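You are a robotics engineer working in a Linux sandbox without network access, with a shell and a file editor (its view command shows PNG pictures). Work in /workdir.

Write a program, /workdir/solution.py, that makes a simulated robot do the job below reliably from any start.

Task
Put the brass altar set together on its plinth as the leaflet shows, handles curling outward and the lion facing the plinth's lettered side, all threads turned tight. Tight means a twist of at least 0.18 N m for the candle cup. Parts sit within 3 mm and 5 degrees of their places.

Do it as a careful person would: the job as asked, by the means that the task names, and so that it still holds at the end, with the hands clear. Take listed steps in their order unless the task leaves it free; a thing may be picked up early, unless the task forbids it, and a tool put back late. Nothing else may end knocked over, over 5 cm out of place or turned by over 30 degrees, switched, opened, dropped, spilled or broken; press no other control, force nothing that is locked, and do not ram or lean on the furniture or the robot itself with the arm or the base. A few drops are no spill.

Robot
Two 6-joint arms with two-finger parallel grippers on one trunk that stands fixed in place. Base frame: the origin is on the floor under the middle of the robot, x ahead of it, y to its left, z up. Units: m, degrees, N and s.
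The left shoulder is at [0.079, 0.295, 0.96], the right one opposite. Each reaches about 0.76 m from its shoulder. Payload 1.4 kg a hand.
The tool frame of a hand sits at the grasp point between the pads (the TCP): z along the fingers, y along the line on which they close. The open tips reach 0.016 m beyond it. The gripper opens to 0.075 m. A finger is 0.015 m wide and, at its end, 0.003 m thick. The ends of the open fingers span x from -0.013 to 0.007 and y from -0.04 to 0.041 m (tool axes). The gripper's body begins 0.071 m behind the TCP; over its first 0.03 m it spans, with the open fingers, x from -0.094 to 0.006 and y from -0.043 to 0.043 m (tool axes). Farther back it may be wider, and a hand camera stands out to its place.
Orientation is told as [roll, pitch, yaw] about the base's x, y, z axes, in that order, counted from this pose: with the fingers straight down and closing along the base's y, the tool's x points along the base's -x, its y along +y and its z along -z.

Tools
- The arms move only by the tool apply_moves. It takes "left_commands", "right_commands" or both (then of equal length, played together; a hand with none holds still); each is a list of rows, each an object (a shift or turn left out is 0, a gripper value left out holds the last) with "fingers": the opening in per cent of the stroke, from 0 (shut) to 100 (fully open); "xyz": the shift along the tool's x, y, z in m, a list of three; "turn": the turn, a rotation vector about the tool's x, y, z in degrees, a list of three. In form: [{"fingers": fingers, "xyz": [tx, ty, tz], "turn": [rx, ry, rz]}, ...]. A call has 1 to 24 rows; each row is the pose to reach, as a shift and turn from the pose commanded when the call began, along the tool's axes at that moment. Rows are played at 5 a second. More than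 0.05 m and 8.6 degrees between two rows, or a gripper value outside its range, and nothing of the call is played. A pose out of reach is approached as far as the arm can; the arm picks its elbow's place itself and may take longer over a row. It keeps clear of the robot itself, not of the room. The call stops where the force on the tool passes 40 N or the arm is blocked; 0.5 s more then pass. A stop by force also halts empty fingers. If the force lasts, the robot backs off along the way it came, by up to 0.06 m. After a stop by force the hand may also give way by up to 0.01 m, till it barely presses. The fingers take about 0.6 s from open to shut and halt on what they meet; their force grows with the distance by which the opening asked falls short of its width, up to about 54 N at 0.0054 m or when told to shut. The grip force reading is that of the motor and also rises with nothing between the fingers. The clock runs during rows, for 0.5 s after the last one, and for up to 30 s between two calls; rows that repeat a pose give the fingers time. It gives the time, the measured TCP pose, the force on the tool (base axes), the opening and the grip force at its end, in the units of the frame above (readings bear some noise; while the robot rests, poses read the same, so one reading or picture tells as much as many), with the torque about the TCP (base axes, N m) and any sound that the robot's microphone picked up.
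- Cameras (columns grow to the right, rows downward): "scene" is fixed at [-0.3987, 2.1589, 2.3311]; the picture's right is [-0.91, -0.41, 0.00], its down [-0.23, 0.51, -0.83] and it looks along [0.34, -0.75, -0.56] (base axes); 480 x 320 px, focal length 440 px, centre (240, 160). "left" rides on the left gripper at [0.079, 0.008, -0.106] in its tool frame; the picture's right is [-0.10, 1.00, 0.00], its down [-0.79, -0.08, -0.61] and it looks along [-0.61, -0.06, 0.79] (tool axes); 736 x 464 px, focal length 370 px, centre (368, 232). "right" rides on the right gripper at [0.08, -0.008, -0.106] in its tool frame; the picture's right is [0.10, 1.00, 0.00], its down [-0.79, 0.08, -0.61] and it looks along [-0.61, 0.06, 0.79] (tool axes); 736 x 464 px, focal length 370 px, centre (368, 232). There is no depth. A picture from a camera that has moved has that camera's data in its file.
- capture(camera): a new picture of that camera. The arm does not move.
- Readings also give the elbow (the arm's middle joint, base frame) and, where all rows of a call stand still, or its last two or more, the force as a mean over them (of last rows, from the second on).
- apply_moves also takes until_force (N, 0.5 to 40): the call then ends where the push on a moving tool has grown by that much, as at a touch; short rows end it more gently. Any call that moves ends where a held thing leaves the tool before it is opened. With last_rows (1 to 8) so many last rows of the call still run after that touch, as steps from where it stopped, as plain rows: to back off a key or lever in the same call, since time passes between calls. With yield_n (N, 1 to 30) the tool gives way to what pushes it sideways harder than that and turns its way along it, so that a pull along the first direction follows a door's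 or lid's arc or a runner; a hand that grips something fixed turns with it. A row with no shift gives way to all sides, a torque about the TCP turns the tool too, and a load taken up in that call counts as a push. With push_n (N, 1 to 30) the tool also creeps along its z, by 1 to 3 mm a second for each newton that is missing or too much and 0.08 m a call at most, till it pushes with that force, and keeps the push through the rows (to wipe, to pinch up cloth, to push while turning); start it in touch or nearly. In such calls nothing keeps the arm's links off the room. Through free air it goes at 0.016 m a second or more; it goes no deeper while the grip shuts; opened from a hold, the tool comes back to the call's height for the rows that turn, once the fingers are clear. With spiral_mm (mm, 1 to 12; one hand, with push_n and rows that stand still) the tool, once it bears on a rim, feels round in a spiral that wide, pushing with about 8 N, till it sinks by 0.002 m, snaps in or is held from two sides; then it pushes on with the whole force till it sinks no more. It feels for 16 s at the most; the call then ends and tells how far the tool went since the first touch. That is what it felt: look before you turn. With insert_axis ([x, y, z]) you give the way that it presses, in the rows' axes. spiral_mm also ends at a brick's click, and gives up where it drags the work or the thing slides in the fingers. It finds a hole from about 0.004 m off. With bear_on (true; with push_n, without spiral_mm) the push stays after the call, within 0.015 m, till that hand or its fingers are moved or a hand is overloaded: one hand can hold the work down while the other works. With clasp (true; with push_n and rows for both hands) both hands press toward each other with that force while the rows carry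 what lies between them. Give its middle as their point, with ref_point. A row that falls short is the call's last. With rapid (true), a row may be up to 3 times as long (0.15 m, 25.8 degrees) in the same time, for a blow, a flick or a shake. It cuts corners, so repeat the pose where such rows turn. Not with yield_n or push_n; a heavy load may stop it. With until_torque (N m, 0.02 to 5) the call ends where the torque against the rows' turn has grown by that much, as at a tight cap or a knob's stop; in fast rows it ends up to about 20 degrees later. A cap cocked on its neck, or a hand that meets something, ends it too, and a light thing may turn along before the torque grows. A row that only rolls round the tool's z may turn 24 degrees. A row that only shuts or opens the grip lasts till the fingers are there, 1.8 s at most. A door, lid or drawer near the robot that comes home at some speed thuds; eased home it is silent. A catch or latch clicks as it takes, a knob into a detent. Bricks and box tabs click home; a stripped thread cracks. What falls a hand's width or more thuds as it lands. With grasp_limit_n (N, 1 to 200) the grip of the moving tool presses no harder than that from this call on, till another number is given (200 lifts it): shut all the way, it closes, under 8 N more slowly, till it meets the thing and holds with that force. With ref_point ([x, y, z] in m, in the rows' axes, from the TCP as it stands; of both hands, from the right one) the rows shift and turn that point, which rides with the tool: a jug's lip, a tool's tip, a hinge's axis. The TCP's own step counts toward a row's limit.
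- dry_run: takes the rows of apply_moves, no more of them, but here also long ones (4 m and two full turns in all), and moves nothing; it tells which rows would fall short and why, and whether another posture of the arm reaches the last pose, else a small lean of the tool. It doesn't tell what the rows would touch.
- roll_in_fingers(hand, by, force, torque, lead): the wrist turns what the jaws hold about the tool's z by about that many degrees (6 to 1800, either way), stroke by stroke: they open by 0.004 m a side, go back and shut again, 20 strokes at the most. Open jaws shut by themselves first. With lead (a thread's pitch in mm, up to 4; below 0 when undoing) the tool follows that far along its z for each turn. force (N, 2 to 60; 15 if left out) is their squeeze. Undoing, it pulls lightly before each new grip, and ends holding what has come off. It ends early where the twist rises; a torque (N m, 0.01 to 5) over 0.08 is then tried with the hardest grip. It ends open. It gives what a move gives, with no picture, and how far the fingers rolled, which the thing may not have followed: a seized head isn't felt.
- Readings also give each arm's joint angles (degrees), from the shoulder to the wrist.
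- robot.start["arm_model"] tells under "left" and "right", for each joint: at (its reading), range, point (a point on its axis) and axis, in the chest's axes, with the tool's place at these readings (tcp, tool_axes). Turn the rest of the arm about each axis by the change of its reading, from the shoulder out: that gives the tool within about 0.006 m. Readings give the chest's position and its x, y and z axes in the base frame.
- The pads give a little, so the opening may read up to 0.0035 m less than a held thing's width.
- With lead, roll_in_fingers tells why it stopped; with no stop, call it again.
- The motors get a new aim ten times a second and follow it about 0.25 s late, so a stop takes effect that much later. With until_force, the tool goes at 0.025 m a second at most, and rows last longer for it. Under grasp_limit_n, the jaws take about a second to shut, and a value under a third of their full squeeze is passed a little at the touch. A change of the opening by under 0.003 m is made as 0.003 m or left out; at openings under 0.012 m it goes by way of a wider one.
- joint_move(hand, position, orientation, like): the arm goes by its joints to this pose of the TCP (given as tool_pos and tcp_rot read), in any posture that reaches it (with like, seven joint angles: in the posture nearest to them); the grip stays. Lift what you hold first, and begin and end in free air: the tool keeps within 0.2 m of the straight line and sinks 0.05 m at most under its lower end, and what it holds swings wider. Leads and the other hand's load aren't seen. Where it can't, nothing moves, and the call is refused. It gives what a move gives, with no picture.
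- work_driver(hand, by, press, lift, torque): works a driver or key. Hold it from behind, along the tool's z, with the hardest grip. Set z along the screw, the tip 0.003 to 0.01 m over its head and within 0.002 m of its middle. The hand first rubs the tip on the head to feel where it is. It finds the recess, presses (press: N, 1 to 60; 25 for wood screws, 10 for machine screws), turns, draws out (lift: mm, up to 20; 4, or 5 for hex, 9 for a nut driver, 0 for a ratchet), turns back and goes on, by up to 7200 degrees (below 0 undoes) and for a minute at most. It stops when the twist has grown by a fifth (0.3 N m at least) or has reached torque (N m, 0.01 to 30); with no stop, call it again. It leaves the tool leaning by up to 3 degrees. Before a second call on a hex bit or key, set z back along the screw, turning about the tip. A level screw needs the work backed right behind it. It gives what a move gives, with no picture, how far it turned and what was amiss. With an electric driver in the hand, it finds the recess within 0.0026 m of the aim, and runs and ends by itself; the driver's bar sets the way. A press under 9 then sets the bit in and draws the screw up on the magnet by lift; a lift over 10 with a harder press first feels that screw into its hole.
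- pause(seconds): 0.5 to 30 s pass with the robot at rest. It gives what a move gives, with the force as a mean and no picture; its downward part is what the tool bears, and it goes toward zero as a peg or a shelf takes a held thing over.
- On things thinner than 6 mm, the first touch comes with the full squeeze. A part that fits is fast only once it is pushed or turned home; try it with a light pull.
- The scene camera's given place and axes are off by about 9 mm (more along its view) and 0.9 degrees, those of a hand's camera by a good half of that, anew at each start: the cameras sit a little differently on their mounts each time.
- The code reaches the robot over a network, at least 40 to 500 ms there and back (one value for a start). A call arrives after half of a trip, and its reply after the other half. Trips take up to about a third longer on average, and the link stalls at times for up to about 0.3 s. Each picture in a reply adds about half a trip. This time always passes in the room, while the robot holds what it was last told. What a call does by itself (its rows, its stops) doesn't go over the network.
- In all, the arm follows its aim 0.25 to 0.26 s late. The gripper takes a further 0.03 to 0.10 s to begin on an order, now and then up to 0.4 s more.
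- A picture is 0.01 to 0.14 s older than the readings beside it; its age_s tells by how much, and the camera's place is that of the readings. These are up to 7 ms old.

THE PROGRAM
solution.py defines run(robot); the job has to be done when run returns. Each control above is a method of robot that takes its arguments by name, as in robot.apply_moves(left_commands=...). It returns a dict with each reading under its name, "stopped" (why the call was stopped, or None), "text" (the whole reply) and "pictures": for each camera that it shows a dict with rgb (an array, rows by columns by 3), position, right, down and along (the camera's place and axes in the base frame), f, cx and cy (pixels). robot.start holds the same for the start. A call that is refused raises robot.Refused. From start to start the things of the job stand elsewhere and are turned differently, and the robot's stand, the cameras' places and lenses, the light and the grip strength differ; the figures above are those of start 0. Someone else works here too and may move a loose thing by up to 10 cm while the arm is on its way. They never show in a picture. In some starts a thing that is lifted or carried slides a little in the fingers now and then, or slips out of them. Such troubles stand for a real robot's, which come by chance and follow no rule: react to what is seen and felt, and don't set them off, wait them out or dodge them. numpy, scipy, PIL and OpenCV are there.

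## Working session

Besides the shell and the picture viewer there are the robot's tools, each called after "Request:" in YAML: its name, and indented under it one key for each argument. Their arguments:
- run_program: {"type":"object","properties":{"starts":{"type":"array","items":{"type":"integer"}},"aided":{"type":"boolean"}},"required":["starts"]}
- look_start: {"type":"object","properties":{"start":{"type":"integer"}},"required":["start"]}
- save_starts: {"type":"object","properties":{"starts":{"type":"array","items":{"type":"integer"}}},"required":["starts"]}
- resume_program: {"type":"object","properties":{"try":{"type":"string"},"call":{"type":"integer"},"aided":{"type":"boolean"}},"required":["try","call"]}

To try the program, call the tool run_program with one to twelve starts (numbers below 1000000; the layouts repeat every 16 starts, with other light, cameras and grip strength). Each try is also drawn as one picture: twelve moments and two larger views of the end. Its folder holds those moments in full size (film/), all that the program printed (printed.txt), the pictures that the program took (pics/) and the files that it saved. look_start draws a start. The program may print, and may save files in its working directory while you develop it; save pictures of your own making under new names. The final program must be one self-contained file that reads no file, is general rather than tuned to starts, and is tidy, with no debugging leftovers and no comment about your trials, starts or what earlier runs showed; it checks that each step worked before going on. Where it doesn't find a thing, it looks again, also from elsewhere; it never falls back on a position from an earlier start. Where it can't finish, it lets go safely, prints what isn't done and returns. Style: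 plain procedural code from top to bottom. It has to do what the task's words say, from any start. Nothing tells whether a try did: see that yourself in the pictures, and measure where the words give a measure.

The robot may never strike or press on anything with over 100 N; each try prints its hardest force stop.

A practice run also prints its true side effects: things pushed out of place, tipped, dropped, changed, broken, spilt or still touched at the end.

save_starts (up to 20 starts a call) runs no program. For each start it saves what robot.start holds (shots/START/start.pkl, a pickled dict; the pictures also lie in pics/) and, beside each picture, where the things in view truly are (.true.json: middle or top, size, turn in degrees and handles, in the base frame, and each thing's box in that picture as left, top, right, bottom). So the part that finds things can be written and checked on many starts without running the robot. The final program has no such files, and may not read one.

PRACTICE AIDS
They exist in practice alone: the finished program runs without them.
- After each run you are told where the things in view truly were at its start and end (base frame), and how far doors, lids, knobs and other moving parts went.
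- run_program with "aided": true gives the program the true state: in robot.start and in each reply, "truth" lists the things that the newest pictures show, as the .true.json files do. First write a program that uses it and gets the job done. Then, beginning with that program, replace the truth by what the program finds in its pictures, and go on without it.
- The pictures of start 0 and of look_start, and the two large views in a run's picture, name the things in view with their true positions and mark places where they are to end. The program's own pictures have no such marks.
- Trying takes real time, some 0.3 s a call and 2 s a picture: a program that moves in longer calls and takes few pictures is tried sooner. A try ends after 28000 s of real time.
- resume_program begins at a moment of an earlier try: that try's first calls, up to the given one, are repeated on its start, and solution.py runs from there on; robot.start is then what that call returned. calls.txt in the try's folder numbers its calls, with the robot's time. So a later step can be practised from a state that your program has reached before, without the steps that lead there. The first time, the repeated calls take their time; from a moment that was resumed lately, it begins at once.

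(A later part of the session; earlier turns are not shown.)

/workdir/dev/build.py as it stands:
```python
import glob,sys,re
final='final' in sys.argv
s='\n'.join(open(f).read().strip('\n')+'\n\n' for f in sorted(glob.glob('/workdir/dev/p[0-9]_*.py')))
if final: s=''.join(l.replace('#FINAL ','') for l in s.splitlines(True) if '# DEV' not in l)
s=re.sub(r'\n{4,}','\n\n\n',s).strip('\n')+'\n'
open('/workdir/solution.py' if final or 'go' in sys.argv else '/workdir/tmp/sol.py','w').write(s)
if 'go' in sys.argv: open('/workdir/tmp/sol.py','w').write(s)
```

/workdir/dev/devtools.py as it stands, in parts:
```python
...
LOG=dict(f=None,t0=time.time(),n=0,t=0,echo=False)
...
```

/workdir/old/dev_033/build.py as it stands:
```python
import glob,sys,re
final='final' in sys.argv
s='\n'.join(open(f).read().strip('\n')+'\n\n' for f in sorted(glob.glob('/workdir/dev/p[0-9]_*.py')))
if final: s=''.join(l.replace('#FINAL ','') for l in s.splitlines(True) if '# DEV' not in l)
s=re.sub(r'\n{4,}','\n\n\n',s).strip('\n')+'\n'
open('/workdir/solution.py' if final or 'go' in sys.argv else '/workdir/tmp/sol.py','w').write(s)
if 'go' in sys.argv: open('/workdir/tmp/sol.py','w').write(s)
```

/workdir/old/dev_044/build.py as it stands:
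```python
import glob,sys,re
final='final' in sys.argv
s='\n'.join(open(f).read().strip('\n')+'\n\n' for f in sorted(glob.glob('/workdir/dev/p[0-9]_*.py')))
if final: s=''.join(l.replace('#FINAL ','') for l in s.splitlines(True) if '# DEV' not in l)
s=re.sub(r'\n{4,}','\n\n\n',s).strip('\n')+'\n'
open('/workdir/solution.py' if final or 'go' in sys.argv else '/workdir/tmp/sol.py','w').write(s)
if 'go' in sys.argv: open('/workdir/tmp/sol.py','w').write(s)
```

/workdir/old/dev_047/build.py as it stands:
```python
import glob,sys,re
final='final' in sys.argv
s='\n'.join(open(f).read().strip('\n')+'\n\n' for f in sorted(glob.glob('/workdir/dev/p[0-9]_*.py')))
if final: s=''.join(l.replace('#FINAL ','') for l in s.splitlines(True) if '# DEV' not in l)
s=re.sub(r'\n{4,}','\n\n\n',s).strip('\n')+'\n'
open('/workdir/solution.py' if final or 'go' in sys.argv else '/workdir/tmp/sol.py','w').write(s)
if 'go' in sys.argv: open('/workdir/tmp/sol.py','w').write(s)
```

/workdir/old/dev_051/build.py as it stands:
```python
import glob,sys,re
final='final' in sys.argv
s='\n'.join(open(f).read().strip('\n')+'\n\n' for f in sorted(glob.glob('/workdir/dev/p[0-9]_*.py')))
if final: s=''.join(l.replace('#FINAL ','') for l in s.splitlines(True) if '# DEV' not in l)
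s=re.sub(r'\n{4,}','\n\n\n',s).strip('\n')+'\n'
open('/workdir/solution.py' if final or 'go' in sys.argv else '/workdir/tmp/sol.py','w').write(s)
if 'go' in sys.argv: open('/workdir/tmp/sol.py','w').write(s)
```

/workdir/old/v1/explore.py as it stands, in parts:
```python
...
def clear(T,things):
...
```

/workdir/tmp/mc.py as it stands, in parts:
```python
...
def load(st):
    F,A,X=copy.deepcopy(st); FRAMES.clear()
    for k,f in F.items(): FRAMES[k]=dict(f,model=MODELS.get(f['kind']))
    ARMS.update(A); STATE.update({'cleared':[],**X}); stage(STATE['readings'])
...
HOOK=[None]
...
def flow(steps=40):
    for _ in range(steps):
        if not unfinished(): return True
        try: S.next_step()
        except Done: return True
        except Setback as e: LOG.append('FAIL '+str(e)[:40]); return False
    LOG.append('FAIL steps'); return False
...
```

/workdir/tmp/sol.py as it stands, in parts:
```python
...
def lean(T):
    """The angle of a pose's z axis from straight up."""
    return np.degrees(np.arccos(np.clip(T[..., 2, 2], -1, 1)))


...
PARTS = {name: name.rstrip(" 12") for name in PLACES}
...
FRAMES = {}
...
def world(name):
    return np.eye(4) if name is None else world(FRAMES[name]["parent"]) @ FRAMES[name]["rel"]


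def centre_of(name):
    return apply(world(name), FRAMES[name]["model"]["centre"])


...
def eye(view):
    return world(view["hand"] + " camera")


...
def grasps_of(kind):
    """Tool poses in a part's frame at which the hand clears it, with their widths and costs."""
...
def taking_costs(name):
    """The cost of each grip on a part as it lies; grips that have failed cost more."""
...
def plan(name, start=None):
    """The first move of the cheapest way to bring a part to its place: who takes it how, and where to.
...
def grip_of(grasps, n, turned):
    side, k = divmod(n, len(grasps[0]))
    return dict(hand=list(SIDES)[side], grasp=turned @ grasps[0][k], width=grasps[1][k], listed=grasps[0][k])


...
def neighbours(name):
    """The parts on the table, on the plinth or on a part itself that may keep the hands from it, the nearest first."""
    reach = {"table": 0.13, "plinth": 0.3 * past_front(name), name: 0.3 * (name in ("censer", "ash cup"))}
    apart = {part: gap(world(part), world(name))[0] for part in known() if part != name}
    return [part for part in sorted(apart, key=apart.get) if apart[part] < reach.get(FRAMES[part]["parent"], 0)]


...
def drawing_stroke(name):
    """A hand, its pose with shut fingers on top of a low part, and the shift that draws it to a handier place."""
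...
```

```bash
cd /workdir && cat tmp/mc.py; ls tmp/bad; cat tmp/r1.txt
```

```text
# offline Monte Carlo of the planning logic. mc.py base S... | mc.py run KIND SEED REPS S...
import os; os.environ['OPENBLAS_NUM_THREADS']='1'
import sys,pickle,time,importlib.util,types,copy
sys.path.insert(0,'/workdir/dev')
import numpy as np, devtools
spec=importlib.util.spec_from_file_location('S',os.environ.get('SOL','/workdir/tmp/sol.py')); S=importlib.util.module_from_spec(spec); spec.loader.exec_module(S)
globals().update({k:v for k,v in vars(S).items() if not k.startswith('__')})
devtools.LOG['echo']=True; S.trace=lambda *a:None
build_models(); LOG=[]; rng=np.random.default_rng(0)
def state(): return copy.deepcopy(({n:{k:x for k,x in f.items() if k!='model'} for n,f in FRAMES.items()},ARMS,{k:x for k,x in STATE.items() if k not in('robot','reply')}))
def load(st):
    F,A,X=copy.deepcopy(st); FRAMES.clear()
    for k,f in F.items(): FRAMES[k]=dict(f,model=MODELS.get(f['kind']))
    ARMS.update(A); STATE.update({'cleared':[],**X}); stage(STATE['readings'])
def short(n): return n.replace('candlestick ','st').replace('candle cup ','cup').replace('drip pan ','pan').replace('handle ','h')
HOOK=[None]
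class Done(Exception): pass
def carry(n,m):
    if HOOK[0]: HOOK[0](n,m)
    g=m['grip']; LOG.append('%s:%s%.1f>%s'%(short(n),g['hand'][0].upper(),m['cost'],m['to'][0]))
    if m['to']=='place':
        put(n,goal_of(n)@shift(z=height_at_rest(n)),PLACES[n][0])
    elif m['to']=='table': put(n,m['pose'],'table')
    else:
        k=m['taker']; put(n,world(k['hand'])@inverse(k['grasp']),k['hand']); ARMS[k['hand']].update(width=k['width'],opening=k['width'])
def draw(n,h,T,pull):
    LOG.append('DRAW '+short(n)); put(n,shift(*pull*rng.uniform(0.4,0.9))@world(n),'table')
def screw(n):
    if best_stroke(n)[0] is None: raise Setback('no stroke')
    STATE['tight'].add(n)
def surv(): raise Setback('survey')
S.carry_out,S.draw_nearer,S.screw_tight,S.survey=carry,draw,screw,surv
S.holds=lambda h:True
def flow(steps=40):
    for _ in range(steps):
        if not unfinished(): return True
        try: S.next_step()
        except Done: return True
        except Setback as e: LOG.append('FAIL '+str(e)[:40]); return False
    LOG.append('FAIL steps'); return False
CK={0:'048_start64',1:'048_start65',2:'048_start66',3:'048_start67',4:'047_start52',5:'047_start53',6:'047_start54',7:'047_start55',8:'048_start56',9:'048_start57',10:'048_start58',11:'048_start75',12:'048_start60',13:'048_start61',14:'048_start62',15:'048_start63'}
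def first(s):
    import glob
    devtools.load_ck(sorted(glob.glob('/workdir/runs/%s/ck/*.pkl'%CK[s]))[0],vars(S)); stage(STATE['readings'])
def free(n,T):
    k=PARTS[n]; return overlap_depth(k,T,obstacles(n))<-0.002 and inside_table(apply(T,MODELS[k]['skin'])).min()>0.003
TAG=os.environ.get('TAG','a')
if __name__=='__main__' and sys.argv[1]=='base':
    for s in map(int,sys.argv[2:]):
        first(s); LOG.clear(); sts=[]; t0=time.time()
        HOOK[0]=lambda n,m: FRAMES[n]['parent']=='table' and sts.append((n,state(),m))
        ok=flow(); print(s,ok,round(time.time()-t0),' '.join(LOG),flush=True)
        pickle.dump(sts,open('/workdir/tmp/mc_%s_%d.pkl'%(TAG,s),'wb'))
if __name__=='__main__' and sys.argv[1]=='run':
    kind,seed,reps=sys.argv[2],int(sys.argv[3]),int(sys.argv[4]); tot=bad=0
    for s in map(int,sys.argv[5:]):
        for i,(n,st,m) in enumerate(pickle.load(open('/workdir/tmp/mc_%s_%d.pkl'%(TAG,s),'rb'))):
            for r in range(reps):
                load(st); rng=np.random.default_rng([seed,s,i,r]); k=PARTS[n]; c=apply(world(n),MODELS[k]['centre']); W=world(n)
                for _ in range(300):
                    if kind=='shove': T=shift(*apply(turn('z',rng.uniform(0,360)),[rng.uniform(0.05,0.1),0,0]))@W
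                    else:
                        goal=m['pose'][:3,3]; p=c[:2]+rng.uniform(0,1)**2*(goal-c)[:2]+rng.normal(0,0.06 if k=='candle cup' else 0.025,2)
                        rests=MODELS[k]['rests']; rest=nearest_rest(n) if rng.uniform()<0.5 else rests[rng.integers(len(rests))]
                        T=shift(*p,table_height())@turn('z',rng.uniform(0,360))@rest
                    if free(n,T): break
                else: continue
                put(n,T,'table'); tot+=1
                if taking_costs(n).min()<0.8 and (kind=='shove' or lean(T)<1 and k!='handle'): continue
                LOG.clear(); t0=time.time(); c=apply(T,MODELS[k]['centre']); st1=state()
                def hook(x,m):
                    if x==n: LOG.append('%s %.1f'%(m['to'],m['cost'])); raise Done()
                HOOK[0]=hook; ok=flow(14); bad+=not ok
                if not ok: pickle.dump((n,st1),open('/workdir/tmp/bad/%s_%s_%d_%d_%d_%d.pkl'%(TAG,kind,seed,s,i,r),'wb'))
                if not ok or len(LOG)>1: print('ok ' if ok else 'BAD',s,i,r,short(n),'lean %.0f'%lean(T),c[:2].round(2),(1e3*apply(inverse(world('plinth')),c)[:2]).round(0),round(time.time()-t0),'s',' '.join(LOG),flush=True)
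        print('layout',s,'bad',bad,'of',tot,flush=True)
a_shove_1_13_9_0.pkl
a_shove_1_2_1_0.pkl
a_shove_1_2_1_1.pkl
a_shove_1_4_8_2.pkl
a_shove_1_5_6_2.pkl
b_slip_2_1_8_0.pkl
b_slip_2_5_6_0.pkl
r_21.pkl
60 True 108 [0.46 0.08] -87 19
61 True 29 [0.55 0.11] -85 15
62 True 6 [0.49 0.18] -92 12
63 True 12 [0.51 0.16] -96 13
64 True 19 [0.57 0.15] -95 14
65 True 28 [0.54 0.2 ] -85 14
```

```bash
cd /workdir && cat dev/p5_motion.py
```

```text
# ---------------------------------------------------------------- clearance


def hand_spheres(opening):
    """Centres, radii and wanted extra room of spheres that fill a hand, in its tool frame."""
    levels, spheres = np.array(FINGER), []
    for z in (14.7, 10, 4, -3, -12, -23, -36, -50):
        back, front, inner, outer = (np.interp(z, levels[:, 0], levels[:, k]) for k in range(1, 5))
        r = (outer - inner) / 2
        for x in np.linspace(back + r - 1, front - r + 1, min(6, int((front - back) / max(4, 2.2 * r)) + 1)):
            spheres += [(x, k * (opening / MM / 2 + inner + r), z, r, (14.7 - z) / 20) for k in (-1, 1)]
    wide = max(30, opening / MM / 2 + 12)
    spheres += [(x, y, -76, 19, 5) for x in np.linspace(-78, -8, 4) for y in np.linspace(-wide, wide, 5)]
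    spheres += [(-44, 0, z, 32, 6) for z in (-105, -135, -166)] + [(x, 0, -125, 9, 5) for x in (0, 16, 32, 48, 64)]
    spheres += [(85, y, -118, 17, 3) for y in (-8, 8)]
    spheres = np.array(spheres) * MM
    return spheres[:, :3], spheres[:, 3], spheres[:, 4]


def coarse_skin(kind, spacing=0.009):
    skin = MODELS[kind]["skin"]
    return skin[np.unique(np.floor(skin / spacing), axis=0, return_index=True)[1]]


def arm_spheres(hand, q, opening, load=None):
    """World centres (poses x spheres x 3) and padded radii for an arm, its hand and points that it carries."""
    frames = joint_frames(hand, q)
    centres, radii, extra = hand_spheres(opening)
    links = [apply(frames[1], [(0, 0, z) for z in (0.12, 0.19, 0.264)]),
             apply(frames[2], [(x, 0, 0.06) for x in np.linspace(0.03, 0.245, 6)]),
             apply(frames[3], [(0.04, 0, 0.03), (0.074, 0, 0.045)]), apply(frames[4], [(0, 0, 0)])]
    load = np.zeros((0, 3)) if load is None else load
    points = np.concatenate(links + [apply(frames[-1], np.vstack([centres, load]))], 1)
    return points, np.r_[np.full(12, 0.048), radii + extra, np.full(len(load), 1.5 * MM)]


def carried(hand):
    """Points on what a hand holds, in its tool frame; or None."""
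    skins = [apply(inverse(world(hand)) @ world(part), coarse_skin(PARTS[part])) for part in with_riders(held(hand))]
    return np.vstack(skins) if skins else None


def room_from_things(points, radii, names, furniture=True):
    """How far each sphere is from the table, the robot's trunk and the named things, up to a few centimetres."""
    room = np.maximum(points[..., 0] - 0.15, points[..., 2] - STATE["chest"][2, 3] + 0.05) - radii
    room = np.minimum(room, np.hypot(points[..., 0], points[..., 1]) - 0.1 - radii)
    room = np.minimum(room, points[..., 2] - table_height() - radii) if furniture else np.ones(room.shape)
    squares, padding = np.einsum("...i,...i", points, points), np.broadcast_to(radii, room.shape)
    for name in names:
        model, W = FRAMES[name]["model"], world(name)
        middle, size = apply(W, (model["low"] + model["high"]) / 2), np.linalg.norm(model["high"] - model["low"]) / 2
        near = squares - points @ (2 * middle) < (size + radii + 0.03) ** 2 - middle @ middle
        if near.any():
            room[near] = np.minimum(room[near], model_distance(model, apply(inverse(W), points[near])) - padding[near])
    return room


def room_between(points, radii, other_points, other_radii):
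    room = np.full(points.shape[:-1], 1.0)
    near = ((points > other_points.min(0) - 0.22) & (points < other_points.max(0) + 0.22)).all(-1)
    for group in (other_radii > 0.03, other_radii <= 0.03) if near.any() else ():
        d, k = cKDTree(other_points[group]).query(points[near], 6)
        room[near] = np.minimum(room[near], (d - other_radii[group][k]).min(1))
    return room - radii


def room_between_arms(points, radii, other_points, other_radii):
    """The robot keeps more room round its links than their size, most of all at the elbows."""
    berth = np.array([20, 35, 50, 55, 50, 35, 25, 20, 20, 20, 20, 20]) * MM + 0.006 * min(STATE["balks"], 4)
    return room_between(points, np.r_[radii[:12] + berth, radii[12:]], other_points.reshape(-1, 3),
                        np.tile(np.r_[other_radii[:12] + berth, other_radii[12:]], len(other_points)))


def clearance(hand, q, opening, load=None, skip=(), mind_other=True):
    """The least room round an arm for each row of joint angles."""
    points, radii = arm_spheres(hand, q, opening, load)
    room = room_from_things(points, radii, obstacles(*skip)).min(1)
    lens = apply(joint_frames(hand, q)[-1], [(0.085, 0, -0.118), (0, 0, 0)])
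    room = np.minimum(room, np.linalg.norm(lens[:, :, None] - points[:, None, :9], axis=3).min((1, 2)) - 0.075)
    if load is not None:
        room = np.minimum(room, inside_table(points[:, -len(load):].mean(1)))
    if mind_other:
        there, sizes = arm_spheres(other(hand), joints(other(hand))[None], ARMS[other(hand)]["opening"],
                                   carried(other(hand)))
        room = np.minimum(room, room_between_arms(points, radii, there, sizes).min(1) - 0.004)
    return room


# ---------------------------------------------------------------- moves


def play(hand, poses, heed=0.65, **options):
    """Lead the tool through the poses; returns why it was stopped, or None.

    Rows count from the last command and along its axes, and the soft joints miss it; each call makes up the share
    heed of that miss."""
    aims = joint_frames(hand, solve_joints(hand, np.array(poses))[0] - joint_errors(hand))[-1]
    aims = list(inverse(ARMS[hand]["offset"]) @ aims)
    while aims:
        now = ARMS[hand]["pose"]
        axes = ARMS[hand].pop("axes", now[:3, :3])
        now = now @ from_twist((1 - heed) * to_twist(inverse(now) @ ARMS[hand].pop("aimed", now)))
        aims = [T for A, B in zip([now] + aims, aims) for T in between(A, B, 0.048, 8.4)]
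        count = len(aims) % 24 or 24
        rows = [dict(xyz=((T - now)[:3, 3] @ axes).tolist(), turn=np.degrees(to_twist(inverse(now) @ T)[3:]).tolist())
                for T in aims[:count]]
        reply = STATE["robot"].apply_moves(**{hand + "_commands": rows}, **options)
        take_readings(reply)
        if "out of reach" in reply["text"]: trace("SHORT", reply["text"].split("out of reach")[1][:170].split("\n")[0])  # DEV
        if reply["stopped"]:
            trace("stopped", reply["stopped"][:70])  # DEV
            return reply["stopped"]
        if "out of reach" not in reply["text"]:
            ARMS[hand].update(aimed=aims[count - 1], axes=axes @ (inverse(now) @ aims[count - 1])[:3, :3])
            if gap(now, aims[count - 1])[0] > 0.1: trace("  miss", hand, 1e3 * gap(now, aims[count - 1])[0], 1e3 * gap(ARMS[hand]["pose"], aims[count - 1])[0], gap(ARMS[hand]["pose"], aims[count - 1])[1], gap(pose(ARMS[hand]["axes"]), ARMS[hand]["pose"])[1])  # DEV
        if "would meet" in reply["text"] or gap(ARMS[hand]["pose"], aims[count - 1])[0] > 0.025:
            STATE["balks"] += 1
            return "it fell short of its aim"
        aims = aims[count:]
    return None


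def between(A, B, step=0.02, angle=6.0):
    """Poses along the straight way from A to B."""
    distance, degrees = gap(A, B)
    x, count = to_twist(inverse(A) @ B), int(max(distance / step, degrees / angle)) + 1
    return [A @ from_twist(x * (k + 1) / count) for k in range(count)]


def glide(hand, goal, step=0.02, **options):
    """A straight move that has to get through."""
    stopped = play(hand, between(joint_frames(hand, joints(hand))[-1], goal, step), **options)
    if stopped:
        raise Setback("the %s arm was stopped: %s" % (hand, stopped))


def settle(hand, goal, tolerance, tries=5, **options):
    """Repeat small moves until the joints' friction has let the tool come close to the goal."""
    for _ in range(tries):
        distance, degrees = gap(world(hand), goal)
        if distance < tolerance and degrees < 1.0:
            return
        glide(hand, goal, 0.01, **options)


def joint_path(hand, corners, step):
    """Joint angles along straight lines in joint space, a row's length apart."""
    path = []
    for a, b in zip(corners, corners[1:]):
        q = a + np.linspace(0, 1, 81)[:, None] * (b - a)
        T = joint_frames(hand, q)[-1]
        cosine = (np.sum(T[1:, :3, :3] * T[:-1, :3, :3], (1, 2)) - 1) / 2
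        rows = np.r_[0, np.cumsum(np.maximum(np.linalg.norm(np.diff(T[:, :3, 3], axis=0), axis=1) / step,
                                             np.degrees(np.arccos(np.clip(cosine, -1, 1))) / 7.5))]
        share = np.interp(np.linspace(0, rows[-1], int(rows[-1]) + 2)[1:], rows, np.linspace(0, 1, 81))
        path += list(a + share[:, None] * (b - a))


def find_path(hand, T):
    """Joint angles along a free way to a tool pose, direct or over higher and nearer postures; or None."""
    start, random, load, opening = joints(hand), np.random.default_rng(0), carried(hand), ARMS[hand]["opening"]
    goal, step = solve_joints(hand, T)[0], 0.04 if load is None else 0.025
    ends = joint_frames(hand, np.array([start, goal]))[-1]
    ends_room = clearance(hand, np.array([start, goal]), opening, load)
    ways = [[start, goal]]
    for k in range(260):
        size = 0.25 + k / 130
        lifts = [np.minimum(random.uniform(0, 0.11) * size, 0.25) * UP
                 - random.uniform(0, 0.06) * size * unit((T - shoulder(hand))[:3, 3] * [1, 1, 0]) for T in ends]
        vias = [solve_joints(hand, shift(*lift) @ T)[0] for lift, T in zip(lifts, ends)]
        if k % 3 == 2:
            vias.insert(1, np.mean(vias, 0) + size * random.normal([0, -12, 5, 0, 0, 0], [8, 8, 10, 12, 10, 15]))
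        ways.append([start] + [np.clip(q, LIMITS[:, 0] + 4, LIMITS[:, 1] - 4) for q in vias] + [goal])
    best = (-1.0, None)
    for corners in ways:
        path = joint_path(hand, corners, step / 2)
        away = np.linalg.norm(joint_frames(hand, path)[-1][:, None, :3, 3] - ends[:, :3, 3], axis=2)
        spare = (clearance(hand, path, opening, load) - np.minimum((ends_room + 0.3 * away).min(1), 0.025)).min()
        if spare > -0.002:
            return joint_path(hand, corners, step)
        best = max(best, (spare, corners), key=lambda way: way[0])
    return joint_path(hand, best[1], step) if best[0] > -0.012 else None


def edge_away(hand):
    """Make the short straight move that gains an arm the most room."""
    steps = unit(np.random.default_rng(0).normal(size=(80, 1, 3))) * np.array([[0.008], [0.016], [0.028], [0.04]])
    poses = pose(p=steps) @ world(hand)
    q, margin = solve_joints(hand, poses)
    room = clearance(hand, q.reshape(-1, 6), ARMS[hand]["opening"], carried(hand)).reshape(-1, 4)
    glide(hand, poses[np.argmax(room.min(1) + np.minimum(room[:, -1], 0.03) - (margin.min(1) < 0)), -1], 0.008)


def travel(hand, goal):
    """Go to a tool pose through free air."""
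    path = find_path(hand, goal)
    if path is None:
        edge_away(hand)
        path = find_path(hand, goal)
    if path is None:
        raise Setback("no free way for the %s arm" % hand)
    stopped = play(hand, joint_frames(hand, path)[-1])
    if stopped:
        raise Setback("the %s arm was stopped on its way: %s" % (hand, stopped))


def park(hand):
    """Draw an arm back beside the trunk."""
    rest = joint_frames(hand, PARKED + joint_errors(hand))[-1]
    if gap(world(hand), rest)[0] > 0.02:
        travel(hand, rest)


def move_fingers(hand, opening, **options):
    rows = [dict(fingers=float(np.clip(100 * opening / STROKE, 0, 100)))]
    take_readings(STATE["robot"].apply_moves(**{hand + "_commands": rows}, **options))
```

```bash
cd /workdir && kill 7285 7287 2>/dev/null; python3 dev/build.py; cp tmp/sol.py tmp/sol_b.py; cat > tmp/t55.py <<'EOF'
import sys; sys.path.insert(0,'tmp')
from mc import *
import mc
n,st=pickle.load(open(sys.argv[1],'rb')); load(st); n=sys.argv[2]; LOG.clear()
def hook(x,m):
    tc=taking_costs(n).min(0) if n in FRAMES and FRAMES[n]['parent']=='table' else np.array([0])
    print('  before',x,m['to'],'| take',np.isfinite(tc).sum(),tc.min().round(2),centre_of(n).round(3),flush=True)
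HOOK[0]=hook
t0=time.time(); ok=flow(30); print(ok,' '.join(LOG),time.time()-t0)
tc=taking_costs(n).min(0); print('take',np.isfinite(tc).sum(),tc.min()); print('plan',plan(n)['cost'],plan(n,taking_costs(n))['cost'], 'draw',drawing_stroke(n)[::2], neighbours(n))
G=grasps_of(PARTS[n])
for k in np.nonzero(np.isfinite(tc))[0][:10]:
    g=grip_of(G,k,np.eye(4)); print(g['hand'],tc[k].round(2),g['width'],(g['grasp'][:3,3]*1e3).round(),g['grasp'][:3,2].round(2),180-lean(world(n)@g['grasp']))
EOF
SOL=tmp/sol_b.py timeout 500 python3 tmp/t55.py tmp/bad/r_21.pkl "handle 1"
```

```text
  before censer place | take 0 inf [0.63 0.14 0.75]
  before ash cup place | take 0 inf [0.63 0.14 0.75]
False DRAW h1 censer:L0.0>p ash cup:L0.2>p FAIL the handle 1 cannot be brought to its pl 31.276333570480347
take 0 inf
plan inf inf draw (None, None) ['censer']
```

```bash
cd /workdir && python3 dev/build.py go && rm -rf old/dev_056 && cp -r dev old/dev_056 && ls tmp/exp_on 2>/dev/null; wc -l solution.py
```

```text
2447 solution.py
```

Request:
run_program:
  starts: [78,81,82,84,85,86,87,88,89,90,91,99]

```text
start 78: the program ran to its end; ended at 1756 s after 831 calls; force stops 0; side effects: none; picture: runs/056_start78/film.png
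truly, at the start (base frame, m): wooden plinth middle [0.505, 0.2, 0.757], turned -90.0 degrees; brass censer middle [0.687, 0.551, 0.788], turned 150.0 degrees; copper ash cup middle [0.669, 0.269, 0.763], turned 162.0 degrees; lion lid middle [0.504, 0.451, 0.771], turned 103.0 degrees; curled handle middle [0.411, 0.28, 0.747], turned 170.0 degrees; brass candlestick middle [0.571, -0.034, 0.806], turned -77.0 degrees; drip pan middle [0.658, 0.095, 0.748], turned 154.0 degrees; curled handle middle [0.363, 0.02, 0.747], turned 41.0 degrees; brass candlestick middle [0.434, -0.199, 0.806], turned 113.0 degrees; drip pan middle [0.45, -0.087, 0.748], turned -147.0 degrees; candle cup middle [0.344, 0.13, 0.755], turned 130.0 degrees; candle cup middle [0.354, -0.133, 0.755], turned -90.0 degrees
truly, at the end (base frame, m): wooden plinth middle [0.505, 0.2, 0.757], turned -90.0 degrees; brass censer middle [0.505, 0.201, 0.815], turned -90.0 degrees; copper ash cup middle [0.505, 0.201, 0.853], turned 145.0 degrees; lion lid middle [0.505, 0.202, 0.899], turned -91.0 degrees; curled handle middle [0.506, 0.255, 0.86], turned 89.0 degrees; brass candlestick middle [0.506, 0.33, 0.832], turned -92.0 degrees; drip pan middle [0.505, 0.329, 0.879], turned 175.0 degrees; curled handle middle [0.505, 0.146, 0.86], turned -91.0 degrees; brass candlestick middle [0.505, 0.07, 0.832], turned 88.0 degrees; drip pan middle [0.505, 0.07, 0.879], turned -163.0 degrees; candle cup middle [0.506, 0.33, 0.905], turned 141.0 degrees; candle cup middle [0.505, 0.07, 0.905], turned -142.0 degrees
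The altar set is put together.

start 81: the program ran to its end; ended at 1807 s after 943 calls; force stops 0; side effects: none; picture: runs/056_start81/film.png
truly, at the start (base frame, m): wooden plinth middle [0.555, 0.2, 0.757], turned -90.0 degrees; brass censer middle [0.632, 0.504, 0.788], turned 140.0 degrees; copper ash cup middle [0.362, 0.433, 0.763], turned 94.0 degrees; lion lid middle [0.454, 0.47, 0.771], turned 132.0 degrees; curled handle middle [0.46, 0.215, 0.747], turned 50.0 degrees; brass candlestick middle [0.702, -0.014, 0.806], turned -130.0 degrees; drip pan middle [0.447, -0.091, 0.748], turned -89.0 degrees; curled handle middle [0.352, 0.346, 0.747], turned -129.0 degrees; brass candlestick middle [0.703, -0.19, 0.806], turned 5.0 degrees; drip pan middle [0.423, 0.013, 0.748], turned 24.0 degrees; candle cup middle [0.459, 0.12, 0.755], turned 176.0 degrees; candle cup middle [0.447, 0.351, 0.755], turned 156.0 degrees
truly, at the end (base frame, m): wooden plinth middle [0.555, 0.2, 0.757], turned -90.0 degrees; brass censer middle [0.555, 0.2, 0.815], turned -90.0 degrees; copper ash cup middle [0.555, 0.2, 0.853], turned 110.0 degrees; lion lid middle [0.555, 0.2, 0.899], turned -90.0 degrees; curled handle middle [0.555, 0.145, 0.86], turned -90.0 degrees; brass candlestick middle [0.556, 0.33, 0.832], turned -92.0 degrees; drip pan middle [0.556, 0.07, 0.879], turned -74.0 degrees; curled handle middle [0.555, 0.254, 0.86], turned 89.0 degrees; brass candlestick middle [0.555, 0.07, 0.832], turned -2.0 degrees; drip pan middle [0.555, 0.33, 0.879], turned 67.0 degrees; candle cup middle [0.555, 0.07, 0.905], turned -136.0 degrees; candle cup middle [0.556, 0.33, 0.905], turned 172.0 degrees
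Setback: the left arm was stopped: stopped in row 4 (left hand): the held thing left the tool; the commanded pose is now the measured one
Setback: the candlestick 1 has slid in the fingers
The altar set is put together.

start 82: the program ran to its end; ended at 1583 s after 824 calls; force stops 0; side effects: none; picture: runs/056_start82/film.png
truly, at the start (base frame, m): wooden plinth middle [0.528, 0.021, 0.757], turned -90.0 degrees; brass censer middle [0.597, 0.304, 0.788], turned -102.0 degrees; copper ash cup middle [0.698, 0.071, 0.763], turned 158.0 degrees; lion lid middle [0.486, 0.383, 0.771], turned -107.0 degrees; curled handle middle [0.368, 0.083, 0.747], turned 157.0 degrees; brass candlestick middle [0.662, -0.047, 0.806], turned 53.0 degrees; drip pan middle [0.579, -0.316, 0.748], turned -99.0 degrees; curled handle middle [0.402, -0.097, 0.747], turned -102.0 degrees; brass candlestick middle [0.723, -0.246, 0.806], turned -12.0 degrees; drip pan middle [0.469, -0.306, 0.748], turned -19.0 degrees; candle cup middle [0.465, 0.241, 0.755], turned 86.0 degrees; candle cup middle [0.476, -0.206, 0.755], turned 34.0 degrees
truly, at the end (base frame, m): wooden plinth middle [0.528, 0.021, 0.757], turned -91.0 degrees; brass censer middle [0.529, 0.021, 0.815], turned -91.0 degrees; copper ash cup middle [0.529, 0.021, 0.853], turned 170.0 degrees; lion lid middle [0.529, 0.022, 0.899], turned -92.0 degrees; curled handle middle [0.529, 0.075, 0.86], turned 89.0 degrees; brass candlestick middle [0.53, 0.151, 0.832], turned -2.0 degrees; drip pan middle [0.527, -0.11, 0.879], turned -88.0 degrees; curled handle middle [0.528, -0.034, 0.86], turned -91.0 degrees; brass candlestick middle [0.527, -0.109, 0.832], turned -2.0 degrees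; drip pan middle [0.53, 0.151, 0.879], turned -24.0 degrees; candle cup middle [0.53, 0.151, 0.905], turned 152.0 degrees; candle cup middle [0.527, -0.109, 0.905], turned -110.0 degrees
Setback: the drip pan 1 is not where it should be
The altar set is put together.

start 84: the program ran to its end; ended at 1696 s after 844 calls; force stops 0; side effects: none; picture: runs/056_start84/film.png
truly, at the start (base frame, m): wooden plinth middle [0.513, 0.109, 0.757], turned -89.0 degrees; brass censer middle [0.539, 0.453, 0.788], turned 166.0 degrees; copper ash cup middle [0.332, 0.264, 0.763], turned 176.0 degrees; lion lid middle [0.386, 0.364, 0.771], turned -177.0 degrees; curled handle middle [0.337, 0.004, 0.747], turned -13.0 degrees; brass candlestick middle [0.544, -0.147, 0.806], turned 108.0 degrees; drip pan middle [0.681, -0.011, 0.748], turned -126.0 degrees; curled handle middle [0.451, -0.203, 0.747], turned 142.0 degrees; brass candlestick middle [0.534, -0.312, 0.806], turned 158.0 degrees; drip pan middle [0.698, -0.289, 0.748], turned 59.0 degrees; candle cup middle [0.412, 0.075, 0.755], turned -68.0 degrees; candle cup middle [0.401, -0.114, 0.755], turned 108.0 degrees
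truly, at the end (base frame, m): wooden plinth middle [0.513, 0.109, 0.757], turned -89.0 degrees; brass censer middle [0.513, 0.109, 0.815], turned -89.0 degrees; copper ash cup middle [0.514, 0.109, 0.853], turned -140.0 degrees; lion lid middle [0.514, 0.11, 0.899], turned -89.0 degrees; curled handle middle [0.513, 0.164, 0.86], turned 90.0 degrees; brass candlestick middle [0.511, 0.239, 0.832], turned 89.0 degrees; drip pan middle [0.511, 0.24, 0.879], turned 9.0 degrees; curled handle middle [0.514, 0.053, 0.86], turned -89.0 degrees; brass candlestick middle [0.514, -0.021, 0.832], turned 179.0 degrees; drip pan middle [0.514, -0.022, 0.879], turned 96.0 degrees; candle cup middle [0.511, 0.239, 0.905], turned 98.0 degrees; candle cup middle [0.514, -0.021, 0.905], turned -154.0 degrees
Setback: the censer has slid in the fingers
The altar set is put together.

start 85: the program ran to its end; ended at 1819 s after 816 calls; force stops 0; side effects: none; picture: runs/056_start85/film.png
truly, at the start (base frame, m): wooden plinth middle [0.533, 0.098, 0.757], turned -89.0 degrees; brass censer middle [0.532, 0.377, 0.788], turned -17.0 degrees; copper ash cup middle [0.43, 0.523, 0.763], turned 133.0 degrees; lion lid middle [0.412, 0.359, 0.771], turned -166.0 degrees; curled handle middle [0.409, -0.027, 0.747], turned 59.0 degrees; brass candlestick middle [0.697, -0.05, 0.806], turned 10.0 degrees; drip pan middle [0.388, -0.275, 0.748], turned -180.0 degrees; curled handle middle [0.412, 0.06, 0.747], turned 98.0 degrees; brass candlestick middle [0.708, 0.078, 0.806], turned -117.0 degrees; drip pan middle [0.534, -0.261, 0.748], turned -10.0 degrees; candle cup middle [0.654, -0.134, 0.755], turned 77.0 degrees; candle cup middle [0.56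, -0.372, 0.755], turned 62.0 degrees
truly, at the end (base frame, m): wooden plinth middle [0.533, 0.098, 0.757], turned -90.0 degrees; brass censer middle [0.533, 0.098, 0.815], turned -90.0 degrees; copper ash cup middle [0.533, 0.097, 0.853], turned 118.0 degrees; lion lid middle [0.533, 0.097, 0.899], turned -90.0 degrees; curled handle middle [0.533, 0.043, 0.86], turned -90.0 degrees; brass candlestick middle [0.534, -0.032, 0.832], turned -1.0 degrees; drip pan middle [0.534, -0.032, 0.879], turned 141.0 degrees; curled handle middle [0.532, 0.152, 0.86], turned 89.0 degrees; brass candlestick middle [0.532, 0.228, 0.832], turned -91.0 degrees; drip pan middle [0.532, 0.228, 0.879], turned 65.0 degrees; candle cup middle [0.532, 0.228, 0.905], turned -23.0 degrees; candle cup middle [0.534, -0.032, 0.905], turned -158.0 degrees
The altar set is put together.

start 86: the program ran to its end; ended at 1582 s after 849 calls; force stops 0; side effects: none; picture: runs/056_start86/film.png
truly, at the start (base frame, m): wooden plinth middle [0.555, 0.15, 0.757], turned -90.0 degrees; brass censer middle [0.707, 0.246, 0.788], turned 42.0 degrees; copper ash cup middle [0.426, 0.348, 0.763], turned 47.0 degrees; lion lid middle [0.401, 0.48, 0.771], turned 133.0 degrees; curled handle middle [0.633, 0.454, 0.747], turned -50.0 degrees; brass candlestick middle [0.666, -0.132, 0.806], turned -152.0 degrees; drip pan middle [0.516, -0.314, 0.748], turned 91.0 degrees; curled handle middle [0.41, -0.073, 0.747], turned 175.0 degrees; brass candlestick middle [0.621, -0.238, 0.806], turned 10.0 degrees; drip pan middle [0.5, -0.143, 0.748], turned 118.0 degrees; candle cup middle [0.447, 0.174, 0.755], turned 37.0 degrees
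truly, at the end (base frame, m): wooden plinth middle [0.555, 0.15, 0.757], turned -90.0 degrees; brass censer middle [0.555, 0.15, 0.815], turned -91.0 degrees; copper ash cup middle [0.554, 0.149, 0.853], turned -31.0 degrees; lion lid middle [0.554, 0.149, 0.899], turned -91.0 degrees; curled handle middle [0.555, 0.205, 0.86], turned 91.0 degrees; brass candlestick middle [0.555, 0.28, 0.832], turned 178.0 degrees; drip pan middle [0.554, 0.02, 0.879], turned 140.0 degrees; curled handle middle [0.554, 0.095, 0.86], turned -92.0 degrees; brass candlestick middle [0.555, 0.02, 0.832], turned -2.0 degrees; drip pan middle [0.554, 0.28, 0.879], turned 158.0 degrees; candle cup middle [0.555, 0.02, 0.905], turned -155.0 degrees; candle cup middle [0.555, 0.28, 0.905], turned -127.0 degrees
Setback: the candlestick 2 has slid in the fingers
The altar set is put together.

start 87: the program ran to its end; ended at 1908 s after 918 calls; force stops 0; side effects: none; picture: runs/056_start87/film.png
truly, at the start (base frame, m): wooden plinth middle [0.625, 0.071, 0.757], turned -105.0 degrees; brass censer middle [0.484, 0.435, 0.788], turned -174.0 degrees; copper ash cup middle [0.32, 0.285, 0.763], turned -56.0 degrees; lion lid middle [0.416, 0.289, 0.771], turned -161.0 degrees; curled handle middle [0.561, 0.336, 0.747], turned -62.0 degrees; brass candlestick middle [0.612, -0.173, 0.806], turned 24.0 degrees; drip pan middle [0.378, -0.159, 0.748], turned 6.0 degrees; curled handle middle [0.38, -0.008, 0.747], turned 133.0 degrees; brass candlestick middle [0.604, -0.334, 0.806], turned -141.0 degrees; drip pan middle [0.399, -0.436, 0.748], turned -165.0 degrees; candle cup middle [0.404, 0.08, 0.755], turned 166.0 degrees; candle cup middle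 [0.524, -0.226, 0.755], turned 140.0 degrees
truly, at the end (base frame, m): wooden plinth middle [0.625, 0.071, 0.757], turned -105.0 degrees; brass censer middle [0.625, 0.072, 0.815], turned -104.0 degrees; copper ash cup middle [0.625, 0.072, 0.853], turned -7.0 degrees; lion lid middle [0.624, 0.073, 0.899], turned -104.0 degrees; curled handle middle [0.638, 0.125, 0.86], turned 76.0 degrees; brass candlestick middle [0.658, 0.197, 0.832], turned -16.0 degrees; drip pan middle [0.658, 0.197, 0.879], turned 49.0 degrees; curled handle middle [0.611, 0.018, 0.86], turned -104.0 degrees; brass candlestick middle [0.592, -0.054, 0.832], turned -106.0 degrees; drip pan middle [0.591, -0.055, 0.879], turned -75.0 degrees; candle cup middle [0.658, 0.197, 0.905], turned -175.0 degrees; candle cup middle [0.592, -0.054, 0.905], turned 153.0 degrees
Setback: the handle 1 is not where it should be
Setback: the left arm was stopped on its way: stopped in row 6 (left hand): the held thing left the tool; the commanded pose is now the measured one
Setback: the right arm was stopped on its way: stopped in row 5 (right hand): the held thing left the tool; the commanded pose is now the measured one
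The altar set is put together.

start 88: the program ran to its end; ended at 1650 s after 775 calls; force stops 0; side effects: none; picture: runs/056_start88/film.png
truly, at the start (base frame, m): wooden plinth middle [0.436, 0.21, 0.757], turned -98.0 degrees; brass censer middle [0.554, 0.508, 0.788], turned -140.0 degrees; copper ash cup middle [0.273, 0.394, 0.763], turned 53.0 degrees; lion lid middle [0.351, 0.52, 0.771], turned 126.0 degrees; curled handle middle [0.307, 0.318, 0.75], turned -144.0 degrees; brass candlestick middle [0.629, 0.006, 0.806], turned -154.0 degrees; drip pan middle [0.3, -0.111, 0.748], turned 82.0 degrees; curled handle middle [0.273, 0.498, 0.747], turned -6.0 degrees; brass candlestick middle [0.534, -0.117, 0.806], turned 93.0 degrees; drip pan middle [0.44, -0.054, 0.748], turned 18.0 degrees; candle cup middle [0.595, 0.246, 0.755], turned 102.0 degrees; candle cup middle [0.292, 0.071, 0.755], turned 61.0 degrees
truly, at the end (base frame, m): wooden plinth middle [0.436, 0.21, 0.757], turned -98.0 degrees; brass censer middle [0.435, 0.21, 0.815], turned -98.0 degrees; lion lid middle [0.435, 0.209, 0.899], turned -99.0 degrees; curled handle middle [0.428, 0.156, 0.86], turned -98.0 degrees; brass candlestick middle [0.455, 0.339, 0.832], turned 170.0 degrees; drip pan middle [0.418, 0.082, 0.879], turned 147.0 degrees; curled handle middle [0.443, 0.264, 0.86], turned 82.0 degrees; brass candlestick middle [0.418, 0.081, 0.832], turned 170.0 degrees; drip pan middle [0.454, 0.338, 0.879], turned 38.0 degrees; candle cup middle [0.455, 0.339, 0.905], turned -167.0 degrees; candle cup middle [0.418, 0.081, 0.905], turned 103.0 degrees
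Setback: the censer is not where it should be
The altar set is put together.

start 89: the program ran to its end; ended at 1697 s after 792 calls; force stops 0; side effects: none; picture: runs/056_start89/film.png
truly, at the start (base frame, m): wooden plinth middle [0.48, 0.063, 0.757], turned -88.0 degrees; brass censer middle [0.607, 0.4, 0.788], turned -177.0 degrees; copper ash cup middle [0.619, 0.107, 0.763], turned -102.0 degrees; lion lid middle [0.417, 0.418, 0.771], turned 163.0 degrees; curled handle middle [0.341, 0.325, 0.747], turned 78.0 degrees; brass candlestick middle [0.594, -0.188, 0.806], turned -156.0 degrees; drip pan middle [0.63, -0.039, 0.748], turned 81.0 degrees; curled handle middle [0.603, 0.202, 0.747], turned -118.0 degrees; brass candlestick middle [0.484, -0.255, 0.806], turned -22.0 degrees; drip pan middle [0.547, -0.411, 0.748], turned -69.0 degrees; candle cup middle [0.325, -0.094, 0.755], turned -63.0 degrees; candle cup middle [0.38, 0.195, 0.755], turned -175.0 degrees
truly, at the end (base frame, m): wooden plinth middle [0.48, 0.063, 0.757], turned -88.0 degrees; brass censer middle [0.48, 0.064, 0.815], turned -88.0 degrees; copper ash cup middle [0.48, 0.065, 0.853], turned -100.0 degrees; lion lid middle [0.481, 0.064, 0.899], turned -87.0 degrees; curled handle middle [0.478, 0.119, 0.86], turned 92.0 degrees; brass candlestick middle [0.476, 0.193, 0.832], turned -180.0 degrees; drip pan middle [0.476, 0.194, 0.879], turned 66.0 degrees; curled handle middle [0.482, 0.01, 0.86], turned -88.0 degrees; brass candlestick middle [0.484, -0.067, 0.832], turned 0.0 degrees; drip pan middle [0.484, -0.066, 0.879], turned -7.0 degrees; candle cup middle [0.484, -0.067, 0.905], turned -139.0 degrees; candle cup middle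 [0.476, 0.193, 0.905], turned -127.0 degrees
The altar set is put together.

start 90: the program ran to its end; ended at 1899 s after 896 calls; force stops 0; side effects: none; picture: runs/056_start90/film.png
truly, at the start (base frame, m): wooden plinth middle [0.505, 0.15, 0.757], turned -90.0 degrees; brass censer middle [0.495, 0.489, 0.788], turned 163.0 degrees; copper ash cup middle [0.391, 0.302, 0.763], turned 23.0 degrees; lion lid middle [0.379, 0.39, 0.771], turned -82.0 degrees; curled handle middle [0.404, 0.005, 0.747], turned 27.0 degrees; brass candlestick middle [0.695, -0.157, 0.806], turned -12.0 degrees; drip pan middle [0.375, -0.15, 0.748], turned 23.0 degrees; curled handle middle [0.302, 0.005, 0.747], turned 100.0 degrees; brass candlestick middle [0.629, -0.248, 0.806], turned 93.0 degrees; drip pan middle [0.434, -0.331, 0.748], turned -54.0 degrees; candle cup middle [0.6, -0.006, 0.755], turned 162.0 degrees; candle cup middle [0.471, -0.089, 0.755], turned -155.0 degrees
truly, at the end (base frame, m): wooden plinth middle [0.505, 0.15, 0.757], turned -90.0 degrees; brass censer middle [0.506, 0.15, 0.815], turned -90.0 degrees; copper ash cup middle [0.506, 0.151, 0.853], turned 52.0 degrees; lion lid middle [0.506, 0.152, 0.899], turned -90.0 degrees; curled handle middle [0.506, 0.205, 0.86], turned 91.0 degrees; brass candlestick middle [0.505, 0.28, 0.832], turned -2.0 degrees; drip pan middle [0.506, 0.279, 0.879], turned 81.0 degrees; curled handle middle [0.506, 0.096, 0.86], turned -90.0 degrees; brass candlestick middle [0.505, 0.02, 0.832], turned 88.0 degrees; drip pan middle [0.506, 0.02, 0.879], turned 50.0 degrees; candle cup middle [0.505, 0.28, 0.905], turned -151.0 degrees; candle cup middle [0.505, 0.02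, 0.905], turned 125.0 degrees
Setback: the censer has slid in the fingers
Setback: the handle 2 is not where it should be
Setback: the right arm was stopped on its way: stopped in row 4 (right hand): the held thing left the tool; the commanded pose is now the measured one
The altar set is put together.

start 91: the program ran to its end; ended at 1743 s after 906 calls; force stops 0; side effects: none; picture: runs/056_start91/film.png
truly, at the start (base frame, m): wooden plinth middle [0.478, 0.179, 0.757], turned -85.0 degrees; brass censer middle [0.664, 0.507, 0.788], turned 155.0 degrees; copper ash cup middle [0.339, 0.346, 0.763], turned 91.0 degrees; lion lid middle [0.507, 0.465, 0.771], turned -171.0 degrees; curled handle middle [0.331, 0.033, 0.747], turned -131.0 degrees; brass candlestick middle [0.6, -0.128, 0.806], turned 10.0 degrees; drip pan middle [0.653, 0.156, 0.748], turned 173.0 degrees; curled handle middle [0.362, 0.434, 0.747], turned -153.0 degrees; brass candlestick middle [0.638, -0.269, 0.806], turned 48.0 degrees; drip pan middle [0.441, -0.222, 0.748], turned 22.0 degrees; candle cup middle [0.321, 0.286, 0.755], turned 54.0 degrees; candle cup middle [0.495, -0.104, 0.755], turned 4.0 degrees
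truly, at the end (base frame, m): wooden plinth middle [0.477, 0.179, 0.757], turned -85.0 degrees; brass censer middle [0.477, 0.179, 0.815], turned -86.0 degrees; copper ash cup middle [0.476, 0.179, 0.853], turned -10.0 degrees; lion lid middle [0.476, 0.179, 0.899], turned -86.0 degrees; curled handle middle [0.481, 0.125, 0.86], turned -86.0 degrees; brass candlestick middle [0.465, 0.309, 0.832], turned 4.0 degrees; drip pan middle [0.466, 0.309, 0.879], turned -108.0 degrees; curled handle middle [0.472, 0.234, 0.86], turned 95.0 degrees; brass candlestick middle [0.489, 0.05, 0.832], turned -86.0 degrees; drip pan middle [0.489, 0.049, 0.879], turned -5.0 degrees; candle cup middle [0.465, 0.309, 0.905], turned 103.0 degrees; candle cup middle [0.489, 0.05, 0.905], turned -152.0 degrees
Setback: the right arm was stopped on its way: it fell short of its aim
Setback: the right arm was stopped on its way: it fell short of its aim
Setback: the right arm was stopped on its way: it fell short of its aim
Setback: the candlestick 1 met something on its way down
The altar set is put together.

start 99: the program ran to its end; ended at 1910 s after 933 calls; force stops 0; side effects: none; picture: runs/056_start99/film.png
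truly, at the start (base frame, m): wooden plinth middle [0.505, 0.15, 0.757], turned -90.0 degrees; brass censer middle [0.659, 0.326, 0.788], turned -81.0 degrees; copper ash cup middle [0.51, 0.418, 0.763], turned -8.0 degrees; lion lid middle [0.364, 0.343, 0.771], turned -115.0 degrees; curled handle middle [0.402, 0.211, 0.747], turned -169.0 degrees; brass candlestick middle [0.543, -0.332, 0.806], turned -116.0 degrees; drip pan middle [0.358, -0.043, 0.748], turned -135.0 degrees; curled handle middle [0.649, 0.107, 0.747], turned 111.0 degrees; brass candlestick middle [0.637, -0.192, 0.806], turned 137.0 degrees; drip pan middle [0.489, -0.153, 0.748], turned -23.0 degrees; candle cup middle [0.614, 0.208, 0.755], turned 34.0 degrees; candle cup middle [0.39, 0.057, 0.755], turned -165.0 degrees
truly, at the end (base frame, m): wooden plinth middle [0.505, 0.15, 0.757], turned -90.0 degrees; brass censer middle [0.505, 0.151, 0.815], turned -90.0 degrees; copper ash cup middle [0.506, 0.151, 0.853], turned -22.0 degrees; lion lid middle [0.506, 0.151, 0.899], turned -91.0 degrees; curled handle middle [0.505, 0.205, 0.86], turned 91.0 degrees; brass candlestick middle [0.505, 0.02, 0.832], turned -92.0 degrees; drip pan middle [0.504, 0.28, 0.879], turned -27.0 degrees; curled handle middle [0.506, 0.096, 0.86], turned -90.0 degrees; brass candlestick middle [0.505, 0.28, 0.832], turned 178.0 degrees; drip pan middle [0.506, 0.02, 0.879], turned 19.0 degrees; candle cup middle [0.505, 0.28, 0.905], turned 53.0 degrees; candle cup middle [0.505, 0.02, 0.905], turned -134.0 degrees
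Setback: the left arm was stopped on its way: stopped in row 4 (left hand): the held thing left the tool; the commanded pose is now the measured one
Setback: the left arm was stopped on its way: stopped in row 4 (left hand): the held thing left the tool; the commanded pose is now the measured one
The altar set is put together.
```

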